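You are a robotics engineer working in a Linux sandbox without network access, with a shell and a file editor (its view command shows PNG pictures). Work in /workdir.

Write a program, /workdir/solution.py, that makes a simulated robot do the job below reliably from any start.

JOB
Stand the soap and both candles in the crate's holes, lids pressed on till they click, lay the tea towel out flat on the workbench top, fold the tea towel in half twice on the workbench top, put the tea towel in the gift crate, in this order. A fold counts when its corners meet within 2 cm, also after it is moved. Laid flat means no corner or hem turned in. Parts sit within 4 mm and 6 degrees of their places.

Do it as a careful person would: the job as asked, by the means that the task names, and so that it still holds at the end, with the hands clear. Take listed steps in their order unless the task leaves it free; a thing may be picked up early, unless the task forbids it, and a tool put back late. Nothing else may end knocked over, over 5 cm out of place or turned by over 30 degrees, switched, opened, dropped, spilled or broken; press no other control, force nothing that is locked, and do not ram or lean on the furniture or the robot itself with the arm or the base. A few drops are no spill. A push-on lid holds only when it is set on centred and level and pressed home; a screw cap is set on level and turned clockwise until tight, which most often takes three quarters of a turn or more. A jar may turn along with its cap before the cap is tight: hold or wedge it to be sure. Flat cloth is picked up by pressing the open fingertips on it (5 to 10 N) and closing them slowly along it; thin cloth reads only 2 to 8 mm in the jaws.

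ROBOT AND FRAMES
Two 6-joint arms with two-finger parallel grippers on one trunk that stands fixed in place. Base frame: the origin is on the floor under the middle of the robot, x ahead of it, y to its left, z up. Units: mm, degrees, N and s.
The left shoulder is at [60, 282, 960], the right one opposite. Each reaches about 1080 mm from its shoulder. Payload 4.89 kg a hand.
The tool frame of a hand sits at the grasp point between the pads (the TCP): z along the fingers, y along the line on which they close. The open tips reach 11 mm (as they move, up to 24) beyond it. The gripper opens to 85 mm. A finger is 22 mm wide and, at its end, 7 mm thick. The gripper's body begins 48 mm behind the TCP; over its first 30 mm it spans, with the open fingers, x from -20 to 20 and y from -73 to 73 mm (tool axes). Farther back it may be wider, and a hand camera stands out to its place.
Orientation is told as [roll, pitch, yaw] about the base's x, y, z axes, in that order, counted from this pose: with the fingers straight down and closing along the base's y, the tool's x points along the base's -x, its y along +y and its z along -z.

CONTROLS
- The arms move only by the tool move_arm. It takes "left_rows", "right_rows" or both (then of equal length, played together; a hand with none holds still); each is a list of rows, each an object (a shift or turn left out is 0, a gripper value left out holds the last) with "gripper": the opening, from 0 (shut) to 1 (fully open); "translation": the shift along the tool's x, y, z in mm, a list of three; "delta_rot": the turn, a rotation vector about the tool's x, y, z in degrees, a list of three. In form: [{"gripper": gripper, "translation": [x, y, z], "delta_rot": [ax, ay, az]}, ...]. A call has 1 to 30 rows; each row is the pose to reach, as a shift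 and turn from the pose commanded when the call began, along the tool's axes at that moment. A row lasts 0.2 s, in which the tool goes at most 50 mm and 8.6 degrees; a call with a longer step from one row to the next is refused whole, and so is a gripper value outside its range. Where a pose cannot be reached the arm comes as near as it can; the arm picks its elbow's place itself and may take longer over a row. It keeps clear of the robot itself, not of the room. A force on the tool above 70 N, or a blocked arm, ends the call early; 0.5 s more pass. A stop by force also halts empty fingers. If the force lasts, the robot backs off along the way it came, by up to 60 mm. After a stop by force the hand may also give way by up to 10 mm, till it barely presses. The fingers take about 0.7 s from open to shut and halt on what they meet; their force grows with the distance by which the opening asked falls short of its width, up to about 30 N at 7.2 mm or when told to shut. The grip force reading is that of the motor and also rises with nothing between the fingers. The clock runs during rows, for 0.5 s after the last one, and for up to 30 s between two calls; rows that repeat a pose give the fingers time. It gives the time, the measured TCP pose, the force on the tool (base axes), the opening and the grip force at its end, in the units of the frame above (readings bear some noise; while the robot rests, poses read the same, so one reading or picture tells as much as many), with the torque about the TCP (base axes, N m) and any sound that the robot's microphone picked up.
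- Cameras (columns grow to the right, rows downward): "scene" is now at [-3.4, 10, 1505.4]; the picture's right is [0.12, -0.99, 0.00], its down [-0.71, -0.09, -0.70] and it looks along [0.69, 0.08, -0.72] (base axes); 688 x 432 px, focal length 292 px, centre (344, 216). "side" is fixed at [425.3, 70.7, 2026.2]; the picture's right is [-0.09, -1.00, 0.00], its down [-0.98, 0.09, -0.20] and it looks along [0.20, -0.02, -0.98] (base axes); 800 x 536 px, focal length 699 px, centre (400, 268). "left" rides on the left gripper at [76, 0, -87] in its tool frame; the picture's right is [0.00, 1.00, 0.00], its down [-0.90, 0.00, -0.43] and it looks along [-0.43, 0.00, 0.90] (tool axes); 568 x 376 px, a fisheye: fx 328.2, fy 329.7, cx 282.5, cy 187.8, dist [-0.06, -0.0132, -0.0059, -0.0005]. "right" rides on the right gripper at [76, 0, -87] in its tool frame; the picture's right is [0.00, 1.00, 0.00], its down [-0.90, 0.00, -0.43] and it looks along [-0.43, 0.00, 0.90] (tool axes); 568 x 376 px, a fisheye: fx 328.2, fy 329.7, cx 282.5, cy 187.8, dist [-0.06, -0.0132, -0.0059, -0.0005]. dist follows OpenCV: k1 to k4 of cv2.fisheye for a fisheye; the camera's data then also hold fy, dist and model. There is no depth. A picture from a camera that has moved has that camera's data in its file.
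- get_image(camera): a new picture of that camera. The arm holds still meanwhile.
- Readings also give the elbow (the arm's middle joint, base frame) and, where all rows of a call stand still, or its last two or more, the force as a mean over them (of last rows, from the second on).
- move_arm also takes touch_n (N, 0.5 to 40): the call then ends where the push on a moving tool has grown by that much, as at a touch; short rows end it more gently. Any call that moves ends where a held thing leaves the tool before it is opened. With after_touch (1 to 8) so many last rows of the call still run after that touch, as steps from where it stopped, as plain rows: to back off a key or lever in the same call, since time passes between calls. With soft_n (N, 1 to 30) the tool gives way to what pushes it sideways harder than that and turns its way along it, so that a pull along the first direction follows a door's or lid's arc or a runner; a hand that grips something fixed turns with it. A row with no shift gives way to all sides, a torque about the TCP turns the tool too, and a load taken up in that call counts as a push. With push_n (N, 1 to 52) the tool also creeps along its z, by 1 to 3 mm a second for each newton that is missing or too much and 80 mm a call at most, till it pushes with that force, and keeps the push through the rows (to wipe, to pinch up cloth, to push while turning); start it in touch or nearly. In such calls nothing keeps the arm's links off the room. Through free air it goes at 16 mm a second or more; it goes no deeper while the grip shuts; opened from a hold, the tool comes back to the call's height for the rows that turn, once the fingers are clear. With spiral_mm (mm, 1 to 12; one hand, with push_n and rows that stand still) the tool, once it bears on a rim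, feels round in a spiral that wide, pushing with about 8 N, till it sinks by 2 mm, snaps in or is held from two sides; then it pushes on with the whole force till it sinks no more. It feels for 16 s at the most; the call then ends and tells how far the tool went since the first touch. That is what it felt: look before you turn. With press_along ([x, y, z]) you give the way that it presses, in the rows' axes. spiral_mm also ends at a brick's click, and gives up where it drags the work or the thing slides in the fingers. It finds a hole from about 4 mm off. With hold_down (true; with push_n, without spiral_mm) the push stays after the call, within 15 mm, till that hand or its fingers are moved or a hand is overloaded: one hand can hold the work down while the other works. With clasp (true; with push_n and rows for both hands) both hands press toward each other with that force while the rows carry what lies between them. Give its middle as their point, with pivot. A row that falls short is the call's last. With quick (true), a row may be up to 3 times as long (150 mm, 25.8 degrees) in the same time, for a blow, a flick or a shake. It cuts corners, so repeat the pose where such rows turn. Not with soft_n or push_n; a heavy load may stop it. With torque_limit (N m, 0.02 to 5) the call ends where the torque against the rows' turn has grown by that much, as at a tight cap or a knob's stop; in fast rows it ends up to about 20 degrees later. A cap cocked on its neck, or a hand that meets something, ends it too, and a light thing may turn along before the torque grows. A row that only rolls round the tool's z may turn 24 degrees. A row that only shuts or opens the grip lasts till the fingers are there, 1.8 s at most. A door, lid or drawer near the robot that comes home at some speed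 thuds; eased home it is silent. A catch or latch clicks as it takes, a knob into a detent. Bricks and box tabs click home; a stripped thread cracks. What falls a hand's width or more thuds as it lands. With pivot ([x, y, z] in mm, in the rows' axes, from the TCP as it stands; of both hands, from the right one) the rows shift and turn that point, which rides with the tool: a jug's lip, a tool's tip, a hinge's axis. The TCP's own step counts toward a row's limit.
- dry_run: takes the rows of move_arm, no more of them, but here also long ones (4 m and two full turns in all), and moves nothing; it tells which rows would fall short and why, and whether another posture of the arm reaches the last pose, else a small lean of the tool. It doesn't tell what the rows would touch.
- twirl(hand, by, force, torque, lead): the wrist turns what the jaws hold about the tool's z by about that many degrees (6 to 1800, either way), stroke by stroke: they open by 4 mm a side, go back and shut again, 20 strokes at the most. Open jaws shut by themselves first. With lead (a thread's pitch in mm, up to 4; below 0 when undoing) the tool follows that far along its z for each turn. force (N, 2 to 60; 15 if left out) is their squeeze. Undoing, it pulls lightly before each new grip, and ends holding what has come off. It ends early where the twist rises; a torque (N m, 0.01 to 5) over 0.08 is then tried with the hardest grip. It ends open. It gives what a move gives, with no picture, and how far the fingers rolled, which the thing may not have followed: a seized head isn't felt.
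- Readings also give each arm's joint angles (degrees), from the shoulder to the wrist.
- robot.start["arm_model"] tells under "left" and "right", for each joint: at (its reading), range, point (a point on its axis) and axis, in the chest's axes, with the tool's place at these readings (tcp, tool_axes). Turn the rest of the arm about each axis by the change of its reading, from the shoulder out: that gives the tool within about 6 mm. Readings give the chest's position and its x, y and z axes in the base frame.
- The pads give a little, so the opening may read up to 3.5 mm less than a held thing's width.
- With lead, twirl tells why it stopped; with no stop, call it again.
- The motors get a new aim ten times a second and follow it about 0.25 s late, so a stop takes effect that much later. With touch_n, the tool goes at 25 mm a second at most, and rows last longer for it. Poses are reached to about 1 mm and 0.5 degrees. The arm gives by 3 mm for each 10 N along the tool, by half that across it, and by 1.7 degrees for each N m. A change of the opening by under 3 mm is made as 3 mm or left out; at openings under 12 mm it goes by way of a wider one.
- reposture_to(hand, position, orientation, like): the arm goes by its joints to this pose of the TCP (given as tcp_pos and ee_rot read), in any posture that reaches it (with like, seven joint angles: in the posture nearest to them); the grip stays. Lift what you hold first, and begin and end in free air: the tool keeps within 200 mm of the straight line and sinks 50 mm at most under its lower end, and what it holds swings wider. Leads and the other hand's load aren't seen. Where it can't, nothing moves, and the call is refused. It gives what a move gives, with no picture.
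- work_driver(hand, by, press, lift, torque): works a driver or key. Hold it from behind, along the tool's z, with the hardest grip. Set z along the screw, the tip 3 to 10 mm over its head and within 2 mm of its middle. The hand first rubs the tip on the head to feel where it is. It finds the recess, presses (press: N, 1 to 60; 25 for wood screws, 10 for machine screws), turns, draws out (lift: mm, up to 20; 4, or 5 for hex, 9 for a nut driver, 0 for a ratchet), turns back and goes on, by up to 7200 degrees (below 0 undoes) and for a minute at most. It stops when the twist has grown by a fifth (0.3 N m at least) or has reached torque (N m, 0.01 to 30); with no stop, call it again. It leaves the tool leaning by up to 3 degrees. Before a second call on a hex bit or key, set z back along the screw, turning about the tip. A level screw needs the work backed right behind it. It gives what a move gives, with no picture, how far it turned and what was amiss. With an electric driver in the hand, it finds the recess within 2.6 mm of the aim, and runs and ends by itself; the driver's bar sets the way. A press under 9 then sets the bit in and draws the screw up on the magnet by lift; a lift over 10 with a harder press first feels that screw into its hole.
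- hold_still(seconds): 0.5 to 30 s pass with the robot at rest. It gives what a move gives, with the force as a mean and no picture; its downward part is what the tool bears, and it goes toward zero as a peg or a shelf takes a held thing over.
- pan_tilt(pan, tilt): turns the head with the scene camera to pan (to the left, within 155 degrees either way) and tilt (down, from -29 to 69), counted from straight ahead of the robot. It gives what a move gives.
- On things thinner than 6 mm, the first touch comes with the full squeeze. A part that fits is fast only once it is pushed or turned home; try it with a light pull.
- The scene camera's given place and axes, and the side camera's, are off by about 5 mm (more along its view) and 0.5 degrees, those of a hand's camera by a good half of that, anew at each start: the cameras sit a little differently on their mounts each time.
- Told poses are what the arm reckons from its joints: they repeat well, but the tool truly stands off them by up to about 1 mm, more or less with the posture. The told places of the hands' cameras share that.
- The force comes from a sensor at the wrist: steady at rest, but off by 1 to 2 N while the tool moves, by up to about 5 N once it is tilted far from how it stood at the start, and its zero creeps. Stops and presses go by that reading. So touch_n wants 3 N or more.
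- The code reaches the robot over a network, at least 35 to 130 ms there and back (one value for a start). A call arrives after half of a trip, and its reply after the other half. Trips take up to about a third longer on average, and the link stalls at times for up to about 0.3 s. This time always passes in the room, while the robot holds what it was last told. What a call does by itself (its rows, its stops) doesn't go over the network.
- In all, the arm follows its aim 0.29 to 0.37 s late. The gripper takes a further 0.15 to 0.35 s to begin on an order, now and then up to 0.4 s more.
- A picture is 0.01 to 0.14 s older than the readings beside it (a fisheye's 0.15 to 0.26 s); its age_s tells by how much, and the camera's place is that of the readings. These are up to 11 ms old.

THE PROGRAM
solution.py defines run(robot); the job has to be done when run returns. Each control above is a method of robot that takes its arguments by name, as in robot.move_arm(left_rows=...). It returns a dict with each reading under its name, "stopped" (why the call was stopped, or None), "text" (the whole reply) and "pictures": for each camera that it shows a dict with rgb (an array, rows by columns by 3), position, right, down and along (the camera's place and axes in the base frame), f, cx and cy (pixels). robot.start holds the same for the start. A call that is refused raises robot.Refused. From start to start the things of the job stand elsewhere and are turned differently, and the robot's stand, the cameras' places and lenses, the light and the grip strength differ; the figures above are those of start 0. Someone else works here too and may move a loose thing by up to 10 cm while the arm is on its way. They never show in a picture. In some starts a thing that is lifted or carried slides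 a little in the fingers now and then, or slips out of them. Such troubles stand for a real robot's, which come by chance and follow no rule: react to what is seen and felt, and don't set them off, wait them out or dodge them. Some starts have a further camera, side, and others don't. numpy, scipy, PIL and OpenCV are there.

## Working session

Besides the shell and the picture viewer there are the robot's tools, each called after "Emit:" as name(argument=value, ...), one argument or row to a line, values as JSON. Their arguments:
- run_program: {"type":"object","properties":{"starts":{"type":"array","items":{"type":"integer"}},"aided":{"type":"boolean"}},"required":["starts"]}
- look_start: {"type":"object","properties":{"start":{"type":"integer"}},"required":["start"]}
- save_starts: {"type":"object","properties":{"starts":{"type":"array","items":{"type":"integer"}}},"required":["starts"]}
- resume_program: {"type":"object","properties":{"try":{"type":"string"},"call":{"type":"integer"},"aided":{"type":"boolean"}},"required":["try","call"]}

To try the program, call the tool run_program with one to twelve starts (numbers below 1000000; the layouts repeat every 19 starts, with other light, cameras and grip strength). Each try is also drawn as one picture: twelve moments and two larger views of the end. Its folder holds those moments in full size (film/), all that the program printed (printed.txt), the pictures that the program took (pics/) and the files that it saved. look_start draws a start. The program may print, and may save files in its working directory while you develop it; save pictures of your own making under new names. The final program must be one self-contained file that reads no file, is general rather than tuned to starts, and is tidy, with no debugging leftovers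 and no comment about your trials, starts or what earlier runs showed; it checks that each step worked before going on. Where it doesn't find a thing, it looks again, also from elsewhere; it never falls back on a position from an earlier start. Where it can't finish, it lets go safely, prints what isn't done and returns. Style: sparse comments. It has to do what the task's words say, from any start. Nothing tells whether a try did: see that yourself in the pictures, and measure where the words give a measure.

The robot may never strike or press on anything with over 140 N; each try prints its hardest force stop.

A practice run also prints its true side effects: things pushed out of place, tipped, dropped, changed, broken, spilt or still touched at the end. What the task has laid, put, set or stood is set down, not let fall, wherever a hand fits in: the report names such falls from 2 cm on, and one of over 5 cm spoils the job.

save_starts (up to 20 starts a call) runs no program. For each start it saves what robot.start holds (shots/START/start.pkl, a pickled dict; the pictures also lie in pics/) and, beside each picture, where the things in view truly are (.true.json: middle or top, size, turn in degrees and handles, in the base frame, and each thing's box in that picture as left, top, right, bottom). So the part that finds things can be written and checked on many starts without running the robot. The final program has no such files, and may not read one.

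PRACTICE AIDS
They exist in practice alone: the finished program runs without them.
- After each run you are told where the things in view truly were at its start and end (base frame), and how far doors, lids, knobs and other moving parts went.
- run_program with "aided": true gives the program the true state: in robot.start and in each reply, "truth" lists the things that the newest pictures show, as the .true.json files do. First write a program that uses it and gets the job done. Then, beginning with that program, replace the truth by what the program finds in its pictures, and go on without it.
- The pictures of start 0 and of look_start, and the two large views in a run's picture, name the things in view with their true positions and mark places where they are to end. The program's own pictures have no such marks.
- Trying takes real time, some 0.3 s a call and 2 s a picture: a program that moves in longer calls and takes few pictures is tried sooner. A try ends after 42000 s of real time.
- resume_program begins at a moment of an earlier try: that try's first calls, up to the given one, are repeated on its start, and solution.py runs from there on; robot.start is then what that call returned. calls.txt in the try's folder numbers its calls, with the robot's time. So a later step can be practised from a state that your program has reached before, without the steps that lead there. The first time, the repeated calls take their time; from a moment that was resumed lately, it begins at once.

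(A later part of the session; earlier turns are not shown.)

```bash
cd /workdir; cat src/e_parts.py
```

```text
# ---------------------------------------------------------------- the soap, the candles and their lids

def finger_spheres(p, r, gap):
    return np.array([[*(p + r @ [x, side * (gap / 2 + radius), tip_reach(gap) - back]), radius]
                     for side in (-1, 1) for x in (-7, 0, 7) for back, radius in ((4, 4), (14, 6), (30, 9))])


class Grasp:
    """A way to hold a part, from where it stands to its seat."""

    def __init__(self, part, start, end, width):
        self.start, self.end, self.width = start, end, width
        self.inset = 5.0 if part.kind == "lid" else 9.0
        self.opening = min(FULL_GAP, width + 20)

    def pose(self, xy, top, r):
        return at(xy, top - self.inset) - (tip_reach(self.width) - self.inset) * r[:, 2], r


class Packer:
    """Finds the crate, and stands the parts in it."""

    HAND = "left"

    def __init__(self, arms):
        self.arms = arms
        self.crate, self.parts, self.shots, self.turning_spot = None, [], [], None
        self.filled = {"soap": [False], "candle": [False, False], "lid": [False, False]}
        self.clicked = [False, False]

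    def park(self, hand):
        bench = self.arms.bench
        y = min(bench.right + 900, 600) if hand == "left" else min(bench.right + 190, -260)
        self.arms.travel({hand: ([bench.front - 70, y, bench.top + 320], tool())})

    def find_room(self):
        arms = self.arms
        for pan, tilt in ((None, None), (8, 48), (-10, 55), (25, 55), (8, 38)):
            if pan is not None:
                arms.call("pan_tilt", pan=pan, tilt=tilt)
            shot = arms.shot("scene")
            arms.bench = find_bench(shot)
            self.crate = arms.bench and find_crate(shot, arms.bench)
            if self.crate:
                break
        else:
            raise Trouble("the workbench and the crate were not found")
        self.calibrate()
        bench = arms.bench
        for ahead, aside in ((90, 130), (60, 190), (130, 100)):
            shot = arms.look("right", [bench.front + ahead, bench.right + aside, bench.top], 330)
            exact = shot and find_bench(shot, bench)
            if exact:
                arms.bench = exact
                break
        self.turning_spot = np.array([bench.front + 180, self.crate.xy[1]])
        self.park("right")

    def calibrate(self):
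        arms = self.arms
        for turn in (0, 25, -25):
            self.park("left")
            shots = [arms.look("right", at(self.crate.xy, Crate.INSERT), 340, 60 + turn / 2)]
            self.park("right")
            for yaw in (-100, 100, 0):
                shots.append(arms.look("left", at(self.crate.xy, Crate.INSERT), 320, yaw + turn, 15))
            shots = [shot for shot in shots if shot]
            self.crate = find_crate(shots[-1], arms.bench) or self.crate
            found = calibrate(shots, self.crate)
            if found:
                arms.mounts, self.crate = found
                return
        raise Trouble("the cameras could not be made to agree on the crate")

    def see_crate(self, shot):
        crate = copy.copy(self.crate)
        if crate.snap(shot) < 150:
            crate = find_crate(shot, self.arms.bench, self.crate.yaw + np.arange(-40, 41, 2))
            if crate is None or crate.snap(shot) < 110:
                return False
        self.crate = crate
        return True

    def seated(self, kind, k):
        """The part as it stands in its place."""
        seat = self.crate.slot() if kind == "soap" else self.crate.holes()[k]
        return Part(kind, seat.xy, seat.yaw, Part.SEATS[kind])

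    def packed(self):
        return [self.seated(kind, k) for kind, seats in self.filled.items() for k, full in enumerate(seats) if full]

    def check_seats(self, shot):
        """Notes which seats are filled; gives those that the picture tells of."""
        told = set()
        for kind, k in (("soap", 0), ("lid", 0), ("lid", 1), ("candle", 0), ("candle", 1)):
            covered = kind == "candle" and self.filled[kind][k] and (self.seated("lid", k).showing(shot) or 0) > 0.3
            share = 1.0 if covered or kind == "candle" and self.filled["lid"][k] else self.seated(kind, k).showing(shot)
            if share is not None:
                self.filled[kind][k] = share > (0.4 if self.filled[kind][k] else 0.93)
                told.add((kind, k))
        self.clicked = [clicked and on for clicked, on in zip(self.clicked, self.filled["lid"])]
        return told

    def without_packed(self, shot, *kinds):
        for part in self.packed():
            if part.kind in kinds:
                shot.hide(part.hull(Crate.INSERT))
        return shot

    def survey(self):
        """Looks at the crate, from several sides if need be, till every part is accounted for."""
        arms, self.parts, self.shots, told = self.arms, [], [], set()
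        for yaw, away in ((0, 320), (-80, 330), (80, 330), (0, 420), (-130, 400), (130, 400)):
            shot = arms.look(self.HAND, at(self.crate.xy, Crate.INSERT), away, yaw)
            if shot is None or not self.see_crate(shot):
                continue
            told |= self.check_seats(shot)
            self.shots.append(self.without_packed(shot, *self.filled))
            self.parts += [new for new in find_parts(shot, arms.bench, self.crate)
                           if all(old.kind != new.kind or dist(old.xy, new.xy) > 15 for old in self.parts)]
            arms.bench.loose = self.crate.walls() + self.packed() + self.parts
            missing = [seats.count(False) - sum(part.kind == kind for part in self.parts)
                       for kind, seats in self.filled.items()]
            LOG("survey", missing, len(told))
            if not any(missing) and (self.parts or len(told) == 5):
                return
            if min(missing) < 0:
                self.parts = []

    def next_move(self, doubtful):
        for kind, seats in self.filled.items():
            moves = [(part, k) for part in self.parts if part.kind == kind for k, full in enumerate(seats)
                     if not full and (kind != "lid" or self.filled["candle"][k])]
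            if moves and kind not in doubtful:
                return min(moves, key=lambda move: dist(move[0].xy, self.seated(kind, move[1]).xy))
        return None

    def undone(self):
        return ([f"a {kind} is not in its place" for kind, seats in self.filled.items() if not all(seats)]
                or ["a lid has not clicked"] * (not all(self.clicked)))

    def pack(self):
        """Puts in the parts that stand ready; then it sees to those that gave trouble or lie about."""
        pressed, doubtful = [0, 0], set()
        for _ in range(26):
            self.survey()
            move = self.next_move(doubtful)
            slack = [k for k in (0, 1) if self.filled["lid"][k] and not self.clicked[k] and pressed[k] < 5]
            missing = [kind for kind, seats in self.filled.items() if not all(seats)]
            try:
                if move:
                    doubtful.add(move[0].kind)
                    self.transfer(*move)
                    doubtful.remove(move[0].kind)
                elif slack:
                    k = slack[0]
                    pressed[k] += 1
                    if pressed[k] % 2:
                        self.press_lid(k)
                    else:
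                        self.filled["lid"][k] = False
                        self.arms.bench.loose = self.crate.walls() + self.packed()
                        self.stand_up("lid", [at(self.crate.holes()[k].xy, self.seated("lid", k).top)])
                elif missing:
                    doubtful.discard(missing[0])
                    self.stand_up(missing[0], self.spots_of(missing[0]))
                else:
                    return
            except Trouble:
                self.let_go()

    def spots_of(self, kind):
        """Where the last pictures show the colour of a kind of part, in and about the crate."""
        spots = []
        for shot in self.shots:
            for pixels in patches(shot, kind):
                spot = shot.on_level(pixels.mean(0), Crate.INSERT)
                if self.crate.beside(spot) < 120 and spot[0] < self.arms.bench.ledge and all(dist(spot, s) > 40 for s in spots):
                    spots.append(spot)
        return sorted(spots, key=self.crate.beside)[:3]

    def find_fallen(self, kind, spots):
        """Of the parts at these spots the one that leans most."""
        found = []
        for spot in spots:
            shots = [self.arms.look(self.HAND, spot, 260, side=side) for side in ((0, -0.6, 1), (-0.7, 0, 1), (0, 0.6, 1))]
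            with contextlib.suppress(Trouble):
                found.append(Fallen(kind, spot, [self.without_packed(shot, kind) for shot in shots if shot], self.crate))
                LOG("fallen", kind, found[-1].middle, 10 * found[-1].axes[:, 2], found[-1].miss)
        if not found:
            raise Trouble(f"the {kind} was not found")
        return min(found, key=lambda fallen: fallen.axes[2, 2])

    def righting(self, fallen, soap):
        """A slanted grip across a fallen part, and the same hand with the part stood up on the compartment's floor."""
        def fit(p, r, gap):
            balls = finger_spheres(p, r, gap)
            fingers = min((solid.gap(balls[:, :3]) - balls[:, 3]).min() for solid in (*solids, *floors))
            return fingers > 0.5 and min(arms.clearance({self.HAND: (p - back * r[:, 2], r)}) for back in (0, 60)) > 3

        arms, up, room = self.arms, fallen.axes[:, 2], self.crate.compartment()
        solids = arms.bench.loose
        floors = [self.crate.box((0, 0), (153, 152), Crate.FLOOR), self.crate.box((0, 0), (999, 999), BENCH_TOP)]
        lean = math.degrees(math.acos(np.clip(up[2], -1, 1)))
        hinge = unit(np.cross(up, UP))
        lines = fallen.axes.T[:2] if soap else [turned(up, turn) @ hinge for turn in range(0, 180, 30)]
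        grips = []
        for line, way, slant, deep in itertools.product(lines, (1, -1), range(-60, 61, 10), (10, 6, 2)):
            width, z = np.ptp(fallen.shape @ fallen.axes.T @ line), turned(line, slant) @ unit(line * line[2] - UP)
            r = np.column_stack([np.cross(way * line, z), way * line, z])
            p = fallen.middle + (deep - tip_reach(width)) * z
            if abs(line[2]) < 0.6 and fit(p, r, min(FULL_GAP, width + 16)):
                grips.append((p, r, width, 10 - deep))
        spots = [room.place(local) for local in itertools.product((0, -70, 70), (0, -40, 40))]
        spots = [xy for xy in spots if min(solid.beside(xy) for solid in solids) > 55]
        for by in (min(lean, 120), min(lean, 90), lean / 2, 0):
            tip = turned(hinge, by)
            height = Crate.FLOOR - (fallen.shape @ (tip @ fallen.axes)[2]).min()
            for p, r, width, _ in sorted(grips, key=lambda grip: max(grip[1][2, 2], (tip @ grip[1])[2, 2]) + grip[3] / 50)[:24]:
                for yaw, xy in itertools.product(sorted(range(-150, 181, 30), key=abs), spots):
                    turn = turned(UP, yaw) @ tip
                    end = at(xy, height) + turn @ (p - fallen.middle), turn @ r
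                    if fit(*end, min(FULL_GAP, width + 12)) and self.swing_over((p, r), end):
                        return (p, r), end, width
        raise Trouble("there is no room to stand a part up")

    def swing_over(self, start, end):
        """Waypoints from one low pose to another, if they are clear."""
        way = [{self.HAND: (at(p, z), r)} for (p, r), z in ((start, Crate.RIM + 85), (end, Crate.RIM + 85), (end, end[0][2] + 12))]
        return way if min(map(self.arms.clearance, self.arms.plan(way, start={self.HAND: start}))) > 3 else None

    def stand_up(self, kind, spots):
        arms, hand = self.arms, self.HAND
        fallen = self.find_fallen(kind, spots)
        same = [part for part in self.parts if part.kind == kind and dist(part.xy, fallen.middle[:2]) < 30]
        if same and fallen.axes[2, 2] > 0.98:
            return
        arms.bench.loose = [solid for solid in arms.bench.loose if solid not in same]
        (p, r), end, width = self.righting(fallen, kind == "soap")
        LOG("right", width, 10 * r[:, 2], 10 * end[1][:, 2], end[0])
        arms.travel({hand: (p - 60 * r[:, 2], r, min(FULL_GAP, width + 16))}, settle=3)
        if arms.move({hand: (p, r)}, step=5, touch_n=6) and dist(arms.pos(hand), p) > 4:
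            raise Trouble(f"something is in the way of the {kind}")
        arms.fingers({hand: [max(0.0, width - 12)] * 3})
        if abs(arms.gap(hand) - width) > 9 or arms.move(*self.swing_over((p, r), end), step=18, swing=6, settle=3):
            raise Trouble(f"the {kind} was missed")
        arms.lower(hand, 16, 6, 2.5)
        LOG("down", arms.gap(hand), arms.pos(hand) - end[0], arms.force(hand))
        arms.fingers({hand: [arms.gap(hand) + 14] * 2})
        arms.move({hand: (arms.pos(hand) - 60 * end[1][:, 2], end[1])}, step=15)

    def let_go(self):
        arms, hand = self.arms, self.HAND
        if 15 < arms.gap(hand) < 75 and arms.state[hand + "_grip_force"] > 12:
            arms.lower(hand, arms.pos(hand)[2] - BENCH_TOP - 24, 5)
            arms.fingers({hand: [arms.gap(hand) + 14] * 2})
        arms.rise(hand, max(10.0, BENCH_TOP + 125 - arms.pos(hand)[2]))

    def room_for(self, p, r, gap, without):
        """Clearance of the arm, and of the fingers, with the hand low over the crate."""
        arm = min(self.arms.clearance({self.HAND: (p + lift * UP, r)}) for lift in (0, 25, 55))
        balls = finger_spheres(p, r, gap)
        return arm, min((solid.gap(balls[:, :3]) - balls[:, 3]).min()
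                        for solid in self.arms.bench.loose if solid not in without)

    def choose_grasp(self, part, seat):
        if part.kind == "soap":
            turns = [wrap(seat.yaw - part.yaw, 180) + half for half in (0, 180)]
            options = [(part.yaw + quarter, turn, 70.0 if quarter % 180 else 25.0)
                       for quarter in (0, 90, 180, 270) for turn in turns]
        else:
            options = [(yaw, turn, 2 * part.radius) for yaw in range(-165, 181, 15)
                       for turn in (0, -30, 30, -60, 60, -90, 90)]
        without = [solid for solid in self.arms.bench.loose if min(dist(solid.xy, p.xy) for p in (part, seat)) < 5
                   and isinstance(solid, Part)]
        best = (np.inf, None)
        for pitch in (0, 10, 20, 30):
            for yaw, turn, width in options:
                cost = pitch + 0.05 * abs(wrap(yaw)) + 0.1 * abs(turn) + 12 * (width == 70)
                if cost >= best[0]:
                    continue
                grasp = Grasp(part, tool(yaw, pitch), tool(yaw + turn, pitch), width)
                arm, fingers = np.min([
                    self.room_for(*grasp.pose(part.xy, part.top, grasp.start), grasp.opening, without),
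                    self.room_for(*grasp.pose(seat.xy, seat.top, grasp.end), width + 12, without)], axis=0)
                cost += 3 * max(0, 12 - arm) + 4 * max(0, 6 - fingers)
                if arm > 3 and fingers > 1.5 and cost < best[0]:
                    best = (cost, grasp)
        if best[1] is None:
            raise Trouble(f"there is no room to take the {part.kind}")
        return best[1]

    def pick(self, part, grasp):
        arms, hand = self.arms, self.HAND
        p, r = grasp.pose(part.xy, part.top, grasp.start)
        arms.travel({hand: (p + 55 * UP, r, grasp.opening)}, settle=3)
        seen = copy.copy(part)
        if seen.snap(arms.shot(hand), (5, 3, 2)) < 0.3 or dist(seen.xy, part.xy) > 5:
            raise Trouble(f"the {part.kind} is not where it was")
        part.xy = (part.xy + seen.xy) / 2
        p, r = grasp.pose(part.xy, part.top, grasp.start)
        if arms.move({hand: (p + 30 * UP, r)}, {hand: (p, r)}, step=5, touch_n=6):
            raise Trouble(f"something is in the way of the {part.kind}")
        arms.fingers({hand: [max(0.0, grasp.width - 12)] * 3})
        if abs(arms.gap(hand) - grasp.width) > 4:
            arms.fingers({hand: [grasp.opening] * 2})
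            raise Trouble(f"the {part.kind} was missed")

    def carry(self, part, grasp, goal, r, stop):
        """Takes the held part low over everything on its way, to stop that far above where it is to stand."""
        arms, hand = self.arms, self.HAND
        p0, r0 = arms.pose(hand)
        p1 = grasp.pose(goal.xy, goal.top, r)[0]
        way = np.linspace(p0[:2], p1[:2], 30)
        reach = part.radius + np.linalg.norm(part.half) + 12
        clear = max([Crate.INSERT] + [solid.top for solid in arms.bench.loose if solid is not part
                                      and solid.beside(way).min() < reach]) + 12
        z = max(p1[2] + max(stop, clear - (goal.top - goal.height)), p0[2])
        arms.move({hand: (at(p0, z), r0)}, {hand: (at(p1, z), r)}, {hand: (p1 + stop * UP, r)},
                  step=18, swing=6, settle=3)
        if abs(arms.gap(hand) - grasp.width) > 4:
            raise Trouble(f"the {part.kind} slipped out")

    def transfer(self, part, k):
        arms, hand, lid = self.arms, self.HAND, part.kind == "lid"
        depth = 7.0 if lid else Crate.INSERT - Crate.FLOOR
        grasp = self.choose_grasp(part, self.seated(part.kind, k))
        self.pick(part, grasp)
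        home, yaw, clicks = self.crate.local(part.xy), self.crate.yaw, arms.clicks
        for _ in range(2):
            r = turned(UP, self.crate.yaw - yaw) @ grasp.end
            self.carry(part, grasp, self.seated(part.kind, k), r, depth + 10)
            aim = self.aim(part, grasp, k, depth + 10)
            if aim is not None:
                break
            arms.rise(hand, 90)
            arms.call("hold_still", seconds=0.5)
            self.see_crate(arms.shot(hand))
        if aim is None or not self.insert(*grasp.pose(aim, self.seated(part.kind, k).top, r), depth):
            back = copy.copy(part)
            back.xy = self.crate.place(home) if self.crate.beside(self.crate.place(home)) < 0 else part.xy
            self.carry(part, grasp, back, turned(UP, self.crate.yaw - yaw) @ grasp.start, 16)
            raise Trouble(f"the {part.kind} did not go in")
        arms.fingers({hand: [grasp.width + 12] * 2})
        arms.rise(hand, 40)
        self.filled[part.kind][k] = True
        arms.bench.loose = self.crate.walls() + self.packed() + [p for p in self.parts if p is not part]
        if lid:
            self.clicked[k] = arms.clicks > clicks
            self.press_lid(k)

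    def aim(self, part, grasp, k, above):
        """The seat's middle after a look from right above it, or None if the crate is not where it was."""
        shot, seat = self.arms.shot(self.HAND), self.seated(part.kind, k)
        held = Part(part.kind, seat.xy, seat.yaw, Part.SEATS[part.kind] + above)
        for solid in (held, *self.packed(), *[p for p in self.parts if p is not part]):
            shot.hide(solid.hull())
        crate = copy.copy(self.crate)
        agreeing = crate.snap(shot, (3, 2))
        seen = crate.place(self.crate.local(seat.xy))
        LOG("aim", part.kind, agreeing, seen - seat.xy, crate.yaw - self.crate.yaw)
        if agreeing < 22:
            return None
        return (seat.xy + seen) / 2 if agreeing > 45 else seat.xy

    def insert(self, p, r, depth):
        arms, hand = self.arms, self.HAND

        def short():
            return arms.pos(hand)[2] - p[2]

        arms.move({hand: (p + (depth + 5) * UP, r)}, {hand: (p - 4 * UP, r)}, step=2.5, touch_n=5)
        LOG("touch", short())
        if short() > 1.5:
            arms.press(hand, 9)
            LOG("press", short())
        if 3 < short() < depth - 6:
            arms.press(hand, 14, 8, soft_n=3)
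            LOG("soft", short())
        if max(3, depth - 6) < short() < depth + 9:
            arms.press(hand, 11, 3, spiral_mm=3.5)
            LOG("spiral", short())
        return short() < max(5, depth - 8)

    def press_lid(self, k):
        arms, hand = self.arms, self.HAND
        now = bearing(arms.rot(hand)[:2, 1]) - 90
        for pitch, yaw in ((pitch, yaw) for pitch in (0, 10, 20, 30) for yaw in (now, 0, -30, 30, -60, 60)):
            r = tool(yaw, pitch)
            p = tips_on(at(self.crate.holes()[k].xy, self.seated("lid", k).top), r, 0.0)
            if min(arms.clearance({hand: (p + lift * UP, r)}) for lift in (-3, 25)) > 6:
                break
        else:
            raise Trouble("there is no room to press a lid")
        arms.travel({hand: (p + 22 * UP, r, 0.0)}, settle=3)
        clicks = arms.clicks
        if not arms.lower(hand, 27, 5):
            raise Trouble("no lid was felt on the candle")
        LOG("lid top", arms.pos(hand)[2] - p[2])
        for force in (26, 40, 52):
            arms.press(hand, force, 9)
            LOG("lid", force, arms.pos(hand)[2] - p[2], arms.state.get("heard"))
            if self.clicked[k] or arms.clicks > clicks:
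                self.clicked[k] = True
                break
        arms.rise(hand, 40)

    def look_at_crate(self):
        for yaw, away in ((0, 330), (-60, 400), (60, 400)):
            shot = self.arms.look(self.HAND, at(self.crate.xy, Crate.INSERT), away, yaw)
            if shot is not None and self.see_crate(shot):
                self.arms.bench.loose = self.crate.walls() + self.packed()
                return shot
        raise Trouble("the crate was not seen")

    def left_limit(self):
        """How far to the left of the crate the bench is bare."""
        bench, start = self.arms.bench, self.crate.rim()[0][:, 1].max() + 10
        shot = self.arms.look(self.HAND, [bench.front + 180, min(start + 60, bench.left - 230), bench.top], 360, 0, gap=0)
        if shot is None or start > bench.left - 60:
            return start
        view = TopView(shot, (bench.front + 15, start), (bench.front + 350, bench.left - 20), bench.top + 10, 2.0)
        r, g, b = np.moveaxis(view.logs(3.0), -1, 0)
        red, yellow = (v - np.median(v[:, :15][view.seen[:, :15]]) for v in (r - g, g - b))
        taken = opened(view.seen & (abs(red - 0.75 * yellow) > 0.13), 3)
        return view.y[taken].min() if taken.any() else bench.left - 60

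    def make_room(self, width):
        """Slides the crate aside till that much of the bench is free to the right of it, and sets it square."""
        bench, crate = self.arms.bench, self.crate
        yaw = -90.0 if abs(wrap(crate.yaw + 90)) < 105 else 90.0
        if abs(wrap(crate.yaw - yaw)) < 10 and crate.rim()[0][:, 1].min() > bench.right + width - 15:
            return
        limit = self.left_limit() - 18
        y = min(limit - 153, max(crate.xy[1], bench.right + width + 153))
        self.turning_spot = np.array([bench.front + 180, min(y, limit - 218)])
        LOG("room", limit - bench.right, y - crate.xy[1], wrap(yaw - crate.yaw))
        self.slide_crate(Crate((min(crate.xy[0], bench.front + 200), y), yaw), 14)

    def slide_crate(self, goal, within):
        arms, hand = self.arms, self.HAND
        for _ in range(4):
            self.look_at_crate()
            crate, turn = self.crate, wrap(goal.yaw - self.crate.yaw)
            LOG("slide", goal.xy - crate.xy, turn)
            if dist(crate.xy, goal.xy) + 2.5 * abs(turn) < within:
                return
            pivot = self.turning_spot if abs(turn) > 20 else min(crate.xy, goal.xy, key=lambda xy: xy[1])
            turns = np.linspace(0, turn, 2 + int(abs(turn) / 12))
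            stages = [crate, *(Crate(pivot, crate.yaw + by) for by in turns), Crate(goal.xy, crate.yaw + turn)]
            arms.bench.loose = []
            holds = []
            for spot, along in (((150, -20), 90), ((-150, -20), 90), ((0, -149), 0), ((90, -149), 0), ((-90, -149), 0),
                                ((150, -100), 90), ((-150, -100), 90)):
                for flip in (0, 180):
                    path = [{hand: (at(c.place(spot), BENCH_TOP + 38), tool(c.yaw + along + flip))} for c in stages]
                    room = min(map(arms.clearance, path[:1] + arms.plan(path[1:], start=path[0])))
                    lever = abs(normal(unit(goal.xy - crate.xy)) @ (crate.place(spot) - crate.xy))
                    if room > 10 and abs(arms.swing_and_spin(hand, *path[0][hand], *path[-1][hand])[1]) < 130:
                        holds.append((lever + 0.2 * abs(wrap(crate.yaw + along + flip)), len(holds), path))
            if not holds:
                raise Trouble("the crate cannot be taken hold of")
            path = min(holds)[2]
            p, r = path[0][hand]
            arms.travel({hand: (p + 60 * UP, r, 30.0)})
            if not arms.move({hand: (p + 24 * UP, r)}, path[0], step=5, touch_n=6):
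                arms.fingers({hand: [0.0] * 3})
                if 2.5 < arms.gap(hand) < 10:
                    arms.move(*path[1:], step=8, swing=2.5, settle=2)
                    yaw = crate.yaw + wrap(bearing(arms.rot(hand)[:, 1]) - bearing(r[:, 1]))
                    self.crate = Crate(Crate(arms.pos(hand)[:2], yaw).place(-crate.local(p)), yaw)
                    LOG("slid", arms.force(hand), arms.gap(hand))
                arms.fingers({hand: [26.0] * 2})
            arms.rise(hand, 70)
        self.look_at_crate()
```

```bash
cd /workdir; cat src/c_camera.py; cat dev/exp_common.py dev/st72.py; ls dev runs | tr '\n' ' ' | cut -c1-3000
```

```text
# ---------------------------------------------------------------- pictures

class Shot:
    """A picture with its camera, and what of the robot stands in its way."""

    def __init__(self, data, poses=None, gaps=None, hand=None, mount=None):
        self.rgb = np.ascontiguousarray(data["rgb"][..., :3])
        self.origin = np.array(data["position"], float)
        self.axes = np.column_stack([unit(data[k]) for k in ("right", "down", "along")])
        self.focal = np.array([data["f"], data.get("fy", data["f"])], float)
        self.centre = np.array([data["cx"], data["cy"]], float)
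        self.lens = np.array(data["dist"], float) if data.get("model") == "fisheye" else None
        self.poses, self.gaps, self.hand = poses or {}, gaps or {}, hand
        self.told = self.origin, self.axes
        self._clear = self._layers = None
        if mount is not None:
            self.remount(mount)

    def remount(self, mount):
        """Corrects the camera's place by a shift (mm) and a turn (degrees) in its own axes."""
        origin, axes = self.told
        self.origin = origin + axes @ mount[:3]
        self.axes = axes @ Rotation.from_rotvec(mount[3:], degrees=True).as_matrix()

    def bent(self, angle):
        a2 = angle ** 2
        return 1 + a2 * (self.lens[0] + a2 * (self.lens[1] + a2 * (self.lens[2] + a2 * self.lens[3])))

    def pixels(self, points):
        d = (np.asarray(points, float) - self.origin) @ self.axes
        if self.lens is None:
            scale = 1 / np.maximum(d[..., 2], 1e-3)
        else:
            off = np.hypot(d[..., 0], d[..., 1]) + 1e-9
            angle = np.arctan2(off, d[..., 2])
            held = np.minimum(angle, 1.25)
            scale = (held * self.bent(held) + angle - held) / off
        return self.centre + self.focal * d[..., :2] * scale[..., None]

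    def rays(self, pixels):
        q = (np.asarray(pixels, float) - self.centre) / self.focal
        if self.lens is None:
            d = np.concatenate([q, np.ones_like(q[..., :1])], -1)
        else:
            off = np.linalg.norm(q, axis=-1, keepdims=True) + 1e-9
            angle = off
            for _ in range(8):
                angle = np.minimum(off / self.bent(angle), 1.3)
            d = np.concatenate([q / off * np.sin(angle), np.cos(angle)], -1)
        return d / np.linalg.norm(d, axis=-1, keepdims=True) @ self.axes.T

    def on_level(self, pixels, z):
        d = self.rays(pixels)
        return self.origin + d * ((z - self.origin[2]) / np.minimum(d[..., 2:], -1e-6))

    def layers(self):
        """Brightness, and how far each pixel leans from the wood's colour to that of each kind of part."""
        if self._layers is None:
            r, g, b = np.moveaxis(np.log(cv2.GaussianBlur(self.rgb.astype(np.float32), (0, 0), 0.7) + 8), -1, 0)
            wood = self.clear() & (g > np.median(g)) & (g - b > np.percentile(g - b, 50))
            red, yellow = (v - np.median(v[wood]) for v in (r - g, g - b))
            off_wood = red - yellow * np.where(yellow > 0, 0.85, 0.55)
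            lit = g > np.median(g[wood]) - 2.0
            self._layers = {"light": (r + g) / 2,
                            "candle": np.clip(-off_wood / 0.17, 0, 1) * (lit & (yellow < 0.3)),
                            "soap": np.clip(-yellow / 0.5, 0, 1) * lit,
                            "lid": np.clip(off_wood / 0.12, 0, 1) * (lit & ~grown(yellow < -0.33, 3))}
        return self._layers

    def hide(self, points):
        outline = cv2.convexHull(np.clip(self.pixels(points), -4000, 4000).astype(np.int32))
        self._clear = self.clear() & (cv2.fillConvexPoly(np.zeros(self.rgb.shape[:2], np.uint8), outline, 1) == 0)

    def clear(self):
        """Mask of the pixels that the robot does not hide."""
        if self._clear is not None:
            return self._clear
        h, w = self.rgb.shape[:2]
        hidden = np.zeros((h, w), np.uint8)
        for hand, (p, r) in self.poses.items():
            if hand == self.hand:
                continue
            balls = np.column_stack(arm_posture(hand, p, r)[:2])
            reach = self.gaps[hand] / 2 + 5
            tips = [[*(p + s * reach * r[:, 1] + t * r[:, 2]), 14] for s in (-1, 1) for t in (-35, -20, -5, 10)]
            for *c, radius in np.vstack([balls, tips]):
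                away = c - self.origin
                if away @ self.axes[:, 2] < 0.2 * np.linalg.norm(away):
                    continue
                u = unit(np.cross(away, [0.6, 0.0, 0.8]))
                t = np.linspace(0, 2 * np.pi, 16)[:, None]
                ring = c + 1.12 * radius * (np.cos(t) * u + np.sin(t) * np.cross(unit(away), u))
                cv2.fillConvexPoly(hidden, np.clip(self.pixels(ring), -4000, 4000).astype(np.int32), 1)
        if self.hand:
            p, r = self.poses[self.hand]
            gap = self.gaps[self.hand]
            grid = np.dstack(np.meshgrid(np.arange(w), np.arange(h)))
            d, o = self.rays(grid) @ r, (self.origin - p) @ r
            for x in (13.0, 0.0, -13.0):
                t = (x - o[0]) / np.minimum(d[..., 0], -1e-6)
                y, back = abs(o[1] + t * d[..., 1]), tip_reach(gap) + 4 - (o[2] + t * d[..., 2])
                outer = gap / 2 + 12 + np.clip(back - 28, 0, 22) * 0.9
                hidden[(back > 0) & (y < outer) & ((y > gap / 2 - 3.5) | (back > 62))] = 1
            hidden[d @ r.T @ self.axes[:, 2] < 0.52] = 1
        self._clear = hidden == 0
        return self._clear


class TopView:
    """A picture redrawn from straight above on the level z; rows run along x, columns along y."""

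    def __init__(self, shot, low, high, z, step=1.0):
        self.shot, self.low, self.z, self.step = shot, np.array(low, float), z, step
        self.x, self.y = np.meshgrid(np.arange(low[0], high[0], step), np.arange(low[1], high[1], step),
                                     indexing="ij")
        uv = shot.pixels(np.dstack([self.x, self.y, np.full_like(self.x, z)])).astype(np.float32)
        self.rgb = cv2.remap(shot.rgb, uv, None, cv2.INTER_CUBIC).astype(np.float32)
        self.seen = cv2.remap(shot.clear().astype(np.uint8) * 255, uv, None, cv2.INTER_LINEAR) > 250

    def place(self, cells):
        return self.low + self.step * np.asarray(cells, float)

    def sample(self, layer, xy):
        cells = (np.asarray(xy, float) - self.low) / self.step
        return ndimage.map_coordinates(np.asarray(layer, np.float32), np.moveaxis(cells, -1, 0), order=1)

    def logs(self, blur):
        return np.log(cv2.GaussianBlur(self.rgb, (0, 0), blur / self.step).clip(0) + 6)


def disc(radius):
    return cv2.getStructuringElement(cv2.MORPH_ELLIPSE, (2 * radius + 1, 2 * radius + 1))


def opened(mask, radius):
    return cv2.morphologyEx(mask.astype(np.uint8), cv2.MORPH_OPEN, disc(radius)) > 0


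def closed(mask, radius):
    return cv2.morphologyEx(mask.astype(np.uint8), cv2.MORPH_CLOSE, disc(radius)) > 0


def grown(mask, radius):
    return cv2.dilate(mask.astype(np.uint8), disc(radius)) > 0


def local_mean(values, where, sigma):
    """Mean of the values at the nearest places that count."""
    size = values.shape[::-1]
    small = [cv2.resize(a.astype(np.float32), None, fx=0.25, fy=0.25, interpolation=cv2.INTER_AREA)
             for a in (values * where, where)]
    total, weight = (cv2.GaussianBlur(a, (0, 0), sigma / 4) + 0.01 * cv2.GaussianBlur(a, (0, 0), sigma)
                     + 1e-5 * a.mean() for a in small)
    return cv2.resize(total / np.maximum(weight, 1e-12), size)


def fit_line(points):
    middle = points.mean(0)
    return middle, np.linalg.svd(points - middle, full_matrices=False)[2][0]


def crossing(p, d, q, e):
    return p + d * (normal(e) @ (q - p)) / (normal(e) @ d)


import time
ARMS=[]
def LOG(*a):
    f=lambda v: np.round(v,1).tolist() if isinstance(v,(np.ndarray,float,np.floating)) else v
    print('%.0f'%ARMS[0].state.get('t',0),'c%d'%ARMS[0].n,*[f(v) for v in a],file=open('log.txt','a'))
_init=Trouble.__init__
def _logged(self,*a): _init(self,*a); LOG('TROUBLE',*a)
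Trouble.__init__=_logged
class XArms(Arms):
    dt=0;n=0
    def __init__(self,robot): super().__init__(robot); ARMS.append(self)
    def call(self,name,**kw):
        t=time.time(); o=super().call(name,**kw); self.dt=time.time()-t
        self.n=getattr(self,'n',0)+1
        return o
    def shot(self,camera):
        sh=super().shot(camera)
        self.n+=1; self.k=self.n
        import pickle
        pickle.dump((sh,getattr(self,'bench',None)),open('shot%03d.pkl'%self.k,'wb')) if 0 else pickle.dump(dict(sh=dict(sh.__dict__),bench=self.bench and (self.bench.front,self.bench.right)),open('shot%03d.pkl'%self.k,'wb'))
        return sh
    def show(s,tag,hs=HANDS):
        o=s.state
        print(tag,'t',o.get('t'),'real %.0f'%s.dt,('STOP '+o['stopped'][:70]) if o.get('stopped') else '',*[(h[0],o[h+'_tcp_pos'],o[h+'_wrist_force'],o[h+'_finger_gap']) for h in hs],flush=True)
    def tw(s,cam='scene',tag=''):
        o=s.robot.get_image(camera=cam)
        t=[t for t in o['truth'] if t['name']=='tea towel']
        if t: print('   towel',tag,str(t[0]['own_corners']).replace('.0',''),t[0]['lies_open'],t[0]['top_z'],flush=True)
        return np.array(t[0]['own_corners']) if t else None
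def setup(robot):
    a=XArms(robot)
    T=robot.start.get('truth') or []
    if not any(t['name']=='workbench top' for t in T): T=robot.get_image(camera='scene')['truth']
    b=[t for t in T if t['name']=='workbench top'][0]
    a.bench=Bench(b['top'][0]-229.5,b['top'][1]-590,740.0)
    a.truth=T
    return a
def lean_for(a,hand,p,yaws,pitches=(0,10,-10,20,-20,30,-30,40,-40,50),margin=15,alone=True):
    for pt in pitches:
        for y in yaws:
            if a.clearance({hand:(p,tool(y,pt))},alone)>margin: return y,pt
    raise Trouble('no lean %s %s %s'%(hand,p,yaws))
def tcp_for(xy,z,R,gap):
    """TCP so that the tips' lowest edge is at xy,z"""
    x=R[:,0]; e=-11*x*np.clip(x[2]/0.15,-1,1)
    return at(xy,z)-tip_reach(gap)*R[:,2]-e
def pinch(a,hand,xy,R,g=55,push=7,pics=True,n=8):
    p=tcp_for(xy,743,R,g)
    a.move({hand:(p+[0,0,60],R,g)})
    if pics: a.tw(hand)
    a.move({hand:(p,R,g)},step=20)
    a.fingers({hand:[g]*3+list(np.linspace(g,0,n+1)[1:])},push_n=push); a.show('pinched',[hand])
    if pics: a.tw(hand)
CAM_AT=np.array([76.0,0,-87]); CAM_AX=np.array([-0.4307,0,0.9025])
def look_pose(target,d,yaw,pitch):
    R=tool(yaw,pitch); return np.asarray(target,float)-R@(CAM_AT+d*CAM_AX),R
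def thing(T,name): return [t for t in T if t['name']==name and 'centre' in t]
def TW(a,tag,cam='scene'):
    o=a.robot.get_image(camera=cam); a.n+=1
    cv2.imwrite('v%03d_%s.jpg'%(a.n,tag),o['pictures'][cam]['rgb'][:,:,::-1])
    t=[t for t in o.get('truth',[]) if t['name']=='tea towel']
    B=a.bench
    if t: LOG('TW',tag,(np.array(t[0]['own_corners'])-[B.front,B.right,740]).round().astype(int).tolist(),t[0]['lies_open'],t[0]['top_z']-740)
    return np.array(t[0]['own_corners'])[:,:2] if t else None
def keep(a,P,**kw):
    import pickle
    return dict(bench=(float(a.bench.front),float(a.bench.right)),crate=np.round([*P.crate.xy,P.crate.yaw],1).tolist(),mounts={h:m.round(2).tolist() for h,m in a.mounts.items()},**kw)
def guarded(f):
    def run(robot):
        try: f(robot)
        except Exception as e:
            import traceback
            LOG('CRASH',repr(e)[:200],' '.join('%s:%d'%(q.name,q.lineno) for q in traceback.extract_tb(e.__traceback__)))
    return run
def restore(robot,st,n=0):
    a=XArms(robot); a.n=n; a.bench=Bench(*st['bench'],740.0); a.mounts={h:np.array(m) for h,m in st['mounts'].items()}
    P=Packer(a); P.crate=Crate(st['crate'][:2],st['crate'][2]); a.bench.loose=P.crate.walls()
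    return a,P
ST={'bench': (468.0, -479.0), 'crate': [668.4, 311.5, 270.1], 'mounts': {'left': [0.04, -0.94, 4.44, 0.12, 0.03, -0.35], 'right': [2.33, -0.27, -1.91, 0.13, -0.04, 0.23]}, 'home': [692.8, 273.1, 171.0]}
dev: after.py base0.py cam.py cl.py cr1.py cr2.py crop.py crops.py curl.py curl2.py dry.py ears.py ed.py ends.py exp_common.py f0.py f1.py f2.py f3.py fake.py fl.py flap.py folds.py full.sh g2.py gaps.py h_fold_048.py h_fold_049.py halves.py hangs.py hearts.py hem.py hid.py hpics.py k1.py kin.py laid.py lays.py le.py lg.sh lib.py mk.sh mont.py par.sh pm.py raw.py room.py sc.py sc2.py sc3.py sc4.py sc5.py seg.py segcmp.py show.py st72.py story.py strip.py sub.py t1.py t2.py t3.py t4.py t5.py truth.py tv.py tv2.py vs.sh w1.py zoom.py  runs: 002_start0 003_start2 004_start2 005_start2 006_start14 006_start2 006_start7 007_start7 008_start7 009_start0 009_start17 009_start8 010_start4 011_start4 012_start20 012_start21 012_start23 012_start32 012_start36 013_start13 013_start17 013_start22 013_start28 013_start30 013_start34 014_start13 014_start17 014_start39 014_start44 014_start48 014_start52 014_start57 014_start78 015_start0 015_start14 015_start17 015_start2 015_start4 015_start7 015_start8 016_start0 016_start11 016_start13 016_start14 016_start17 016_start2 016_start4 016_start8 017_start14 018_start0 019_start0 019_start11 019_start14 019_start17 019_start4 019_start8 020_start14 021_start14 022_start14 023_start14 024_start14 025_start14 026_start14 027_start14 028_start14 029_start14 030_start14 031_start0 031_start1 031_start10 031_start11 031_start2 031_start3 031_start4 031_start5 031_start6 031_start7 031_start8 031_start9 032_start10 032_start11 032_start12 032_start13 032_start14 032_start15 032_start16 032_start17 032_start18 032_start7 032_start8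 032_start9 033_start14 034_start14 035_start14 036_start14 037_start14 038_start14 039_start14 040_start14 041_start14 042_start14 043_start9 044_start18 045_start18 046_start18 047_start18 048_start17 049_start14 050_start14 051_start14 052_start19 052_start20 052_start21 052_start22 052_start23 052_start24 052_start25 052_start26 052_start27 052_start28 052_start29 052_start30 053_start14 054_start14 055_start21 055_start22 055_start25 055_start29 055_start31 055_start32 055_start33 055_start34 055_start35 055_start36 055_start37 055_start38 056_start33 057_start33 058_start33 059_start33 060_start33 061_start33 062_start33 063_start33 064_start40 064_start41 064_start42 064_start43 064_start45 064_start46 064_start47 064_start49 064_start50 064_start51 064_start54 064_start55 065_start58 065_start59 065_start62 065_start63 065_start67 065_start69 065_start71 065_start72 065_start73 065_start74 065_start75 065_start76 066_start72 067_start72 
```

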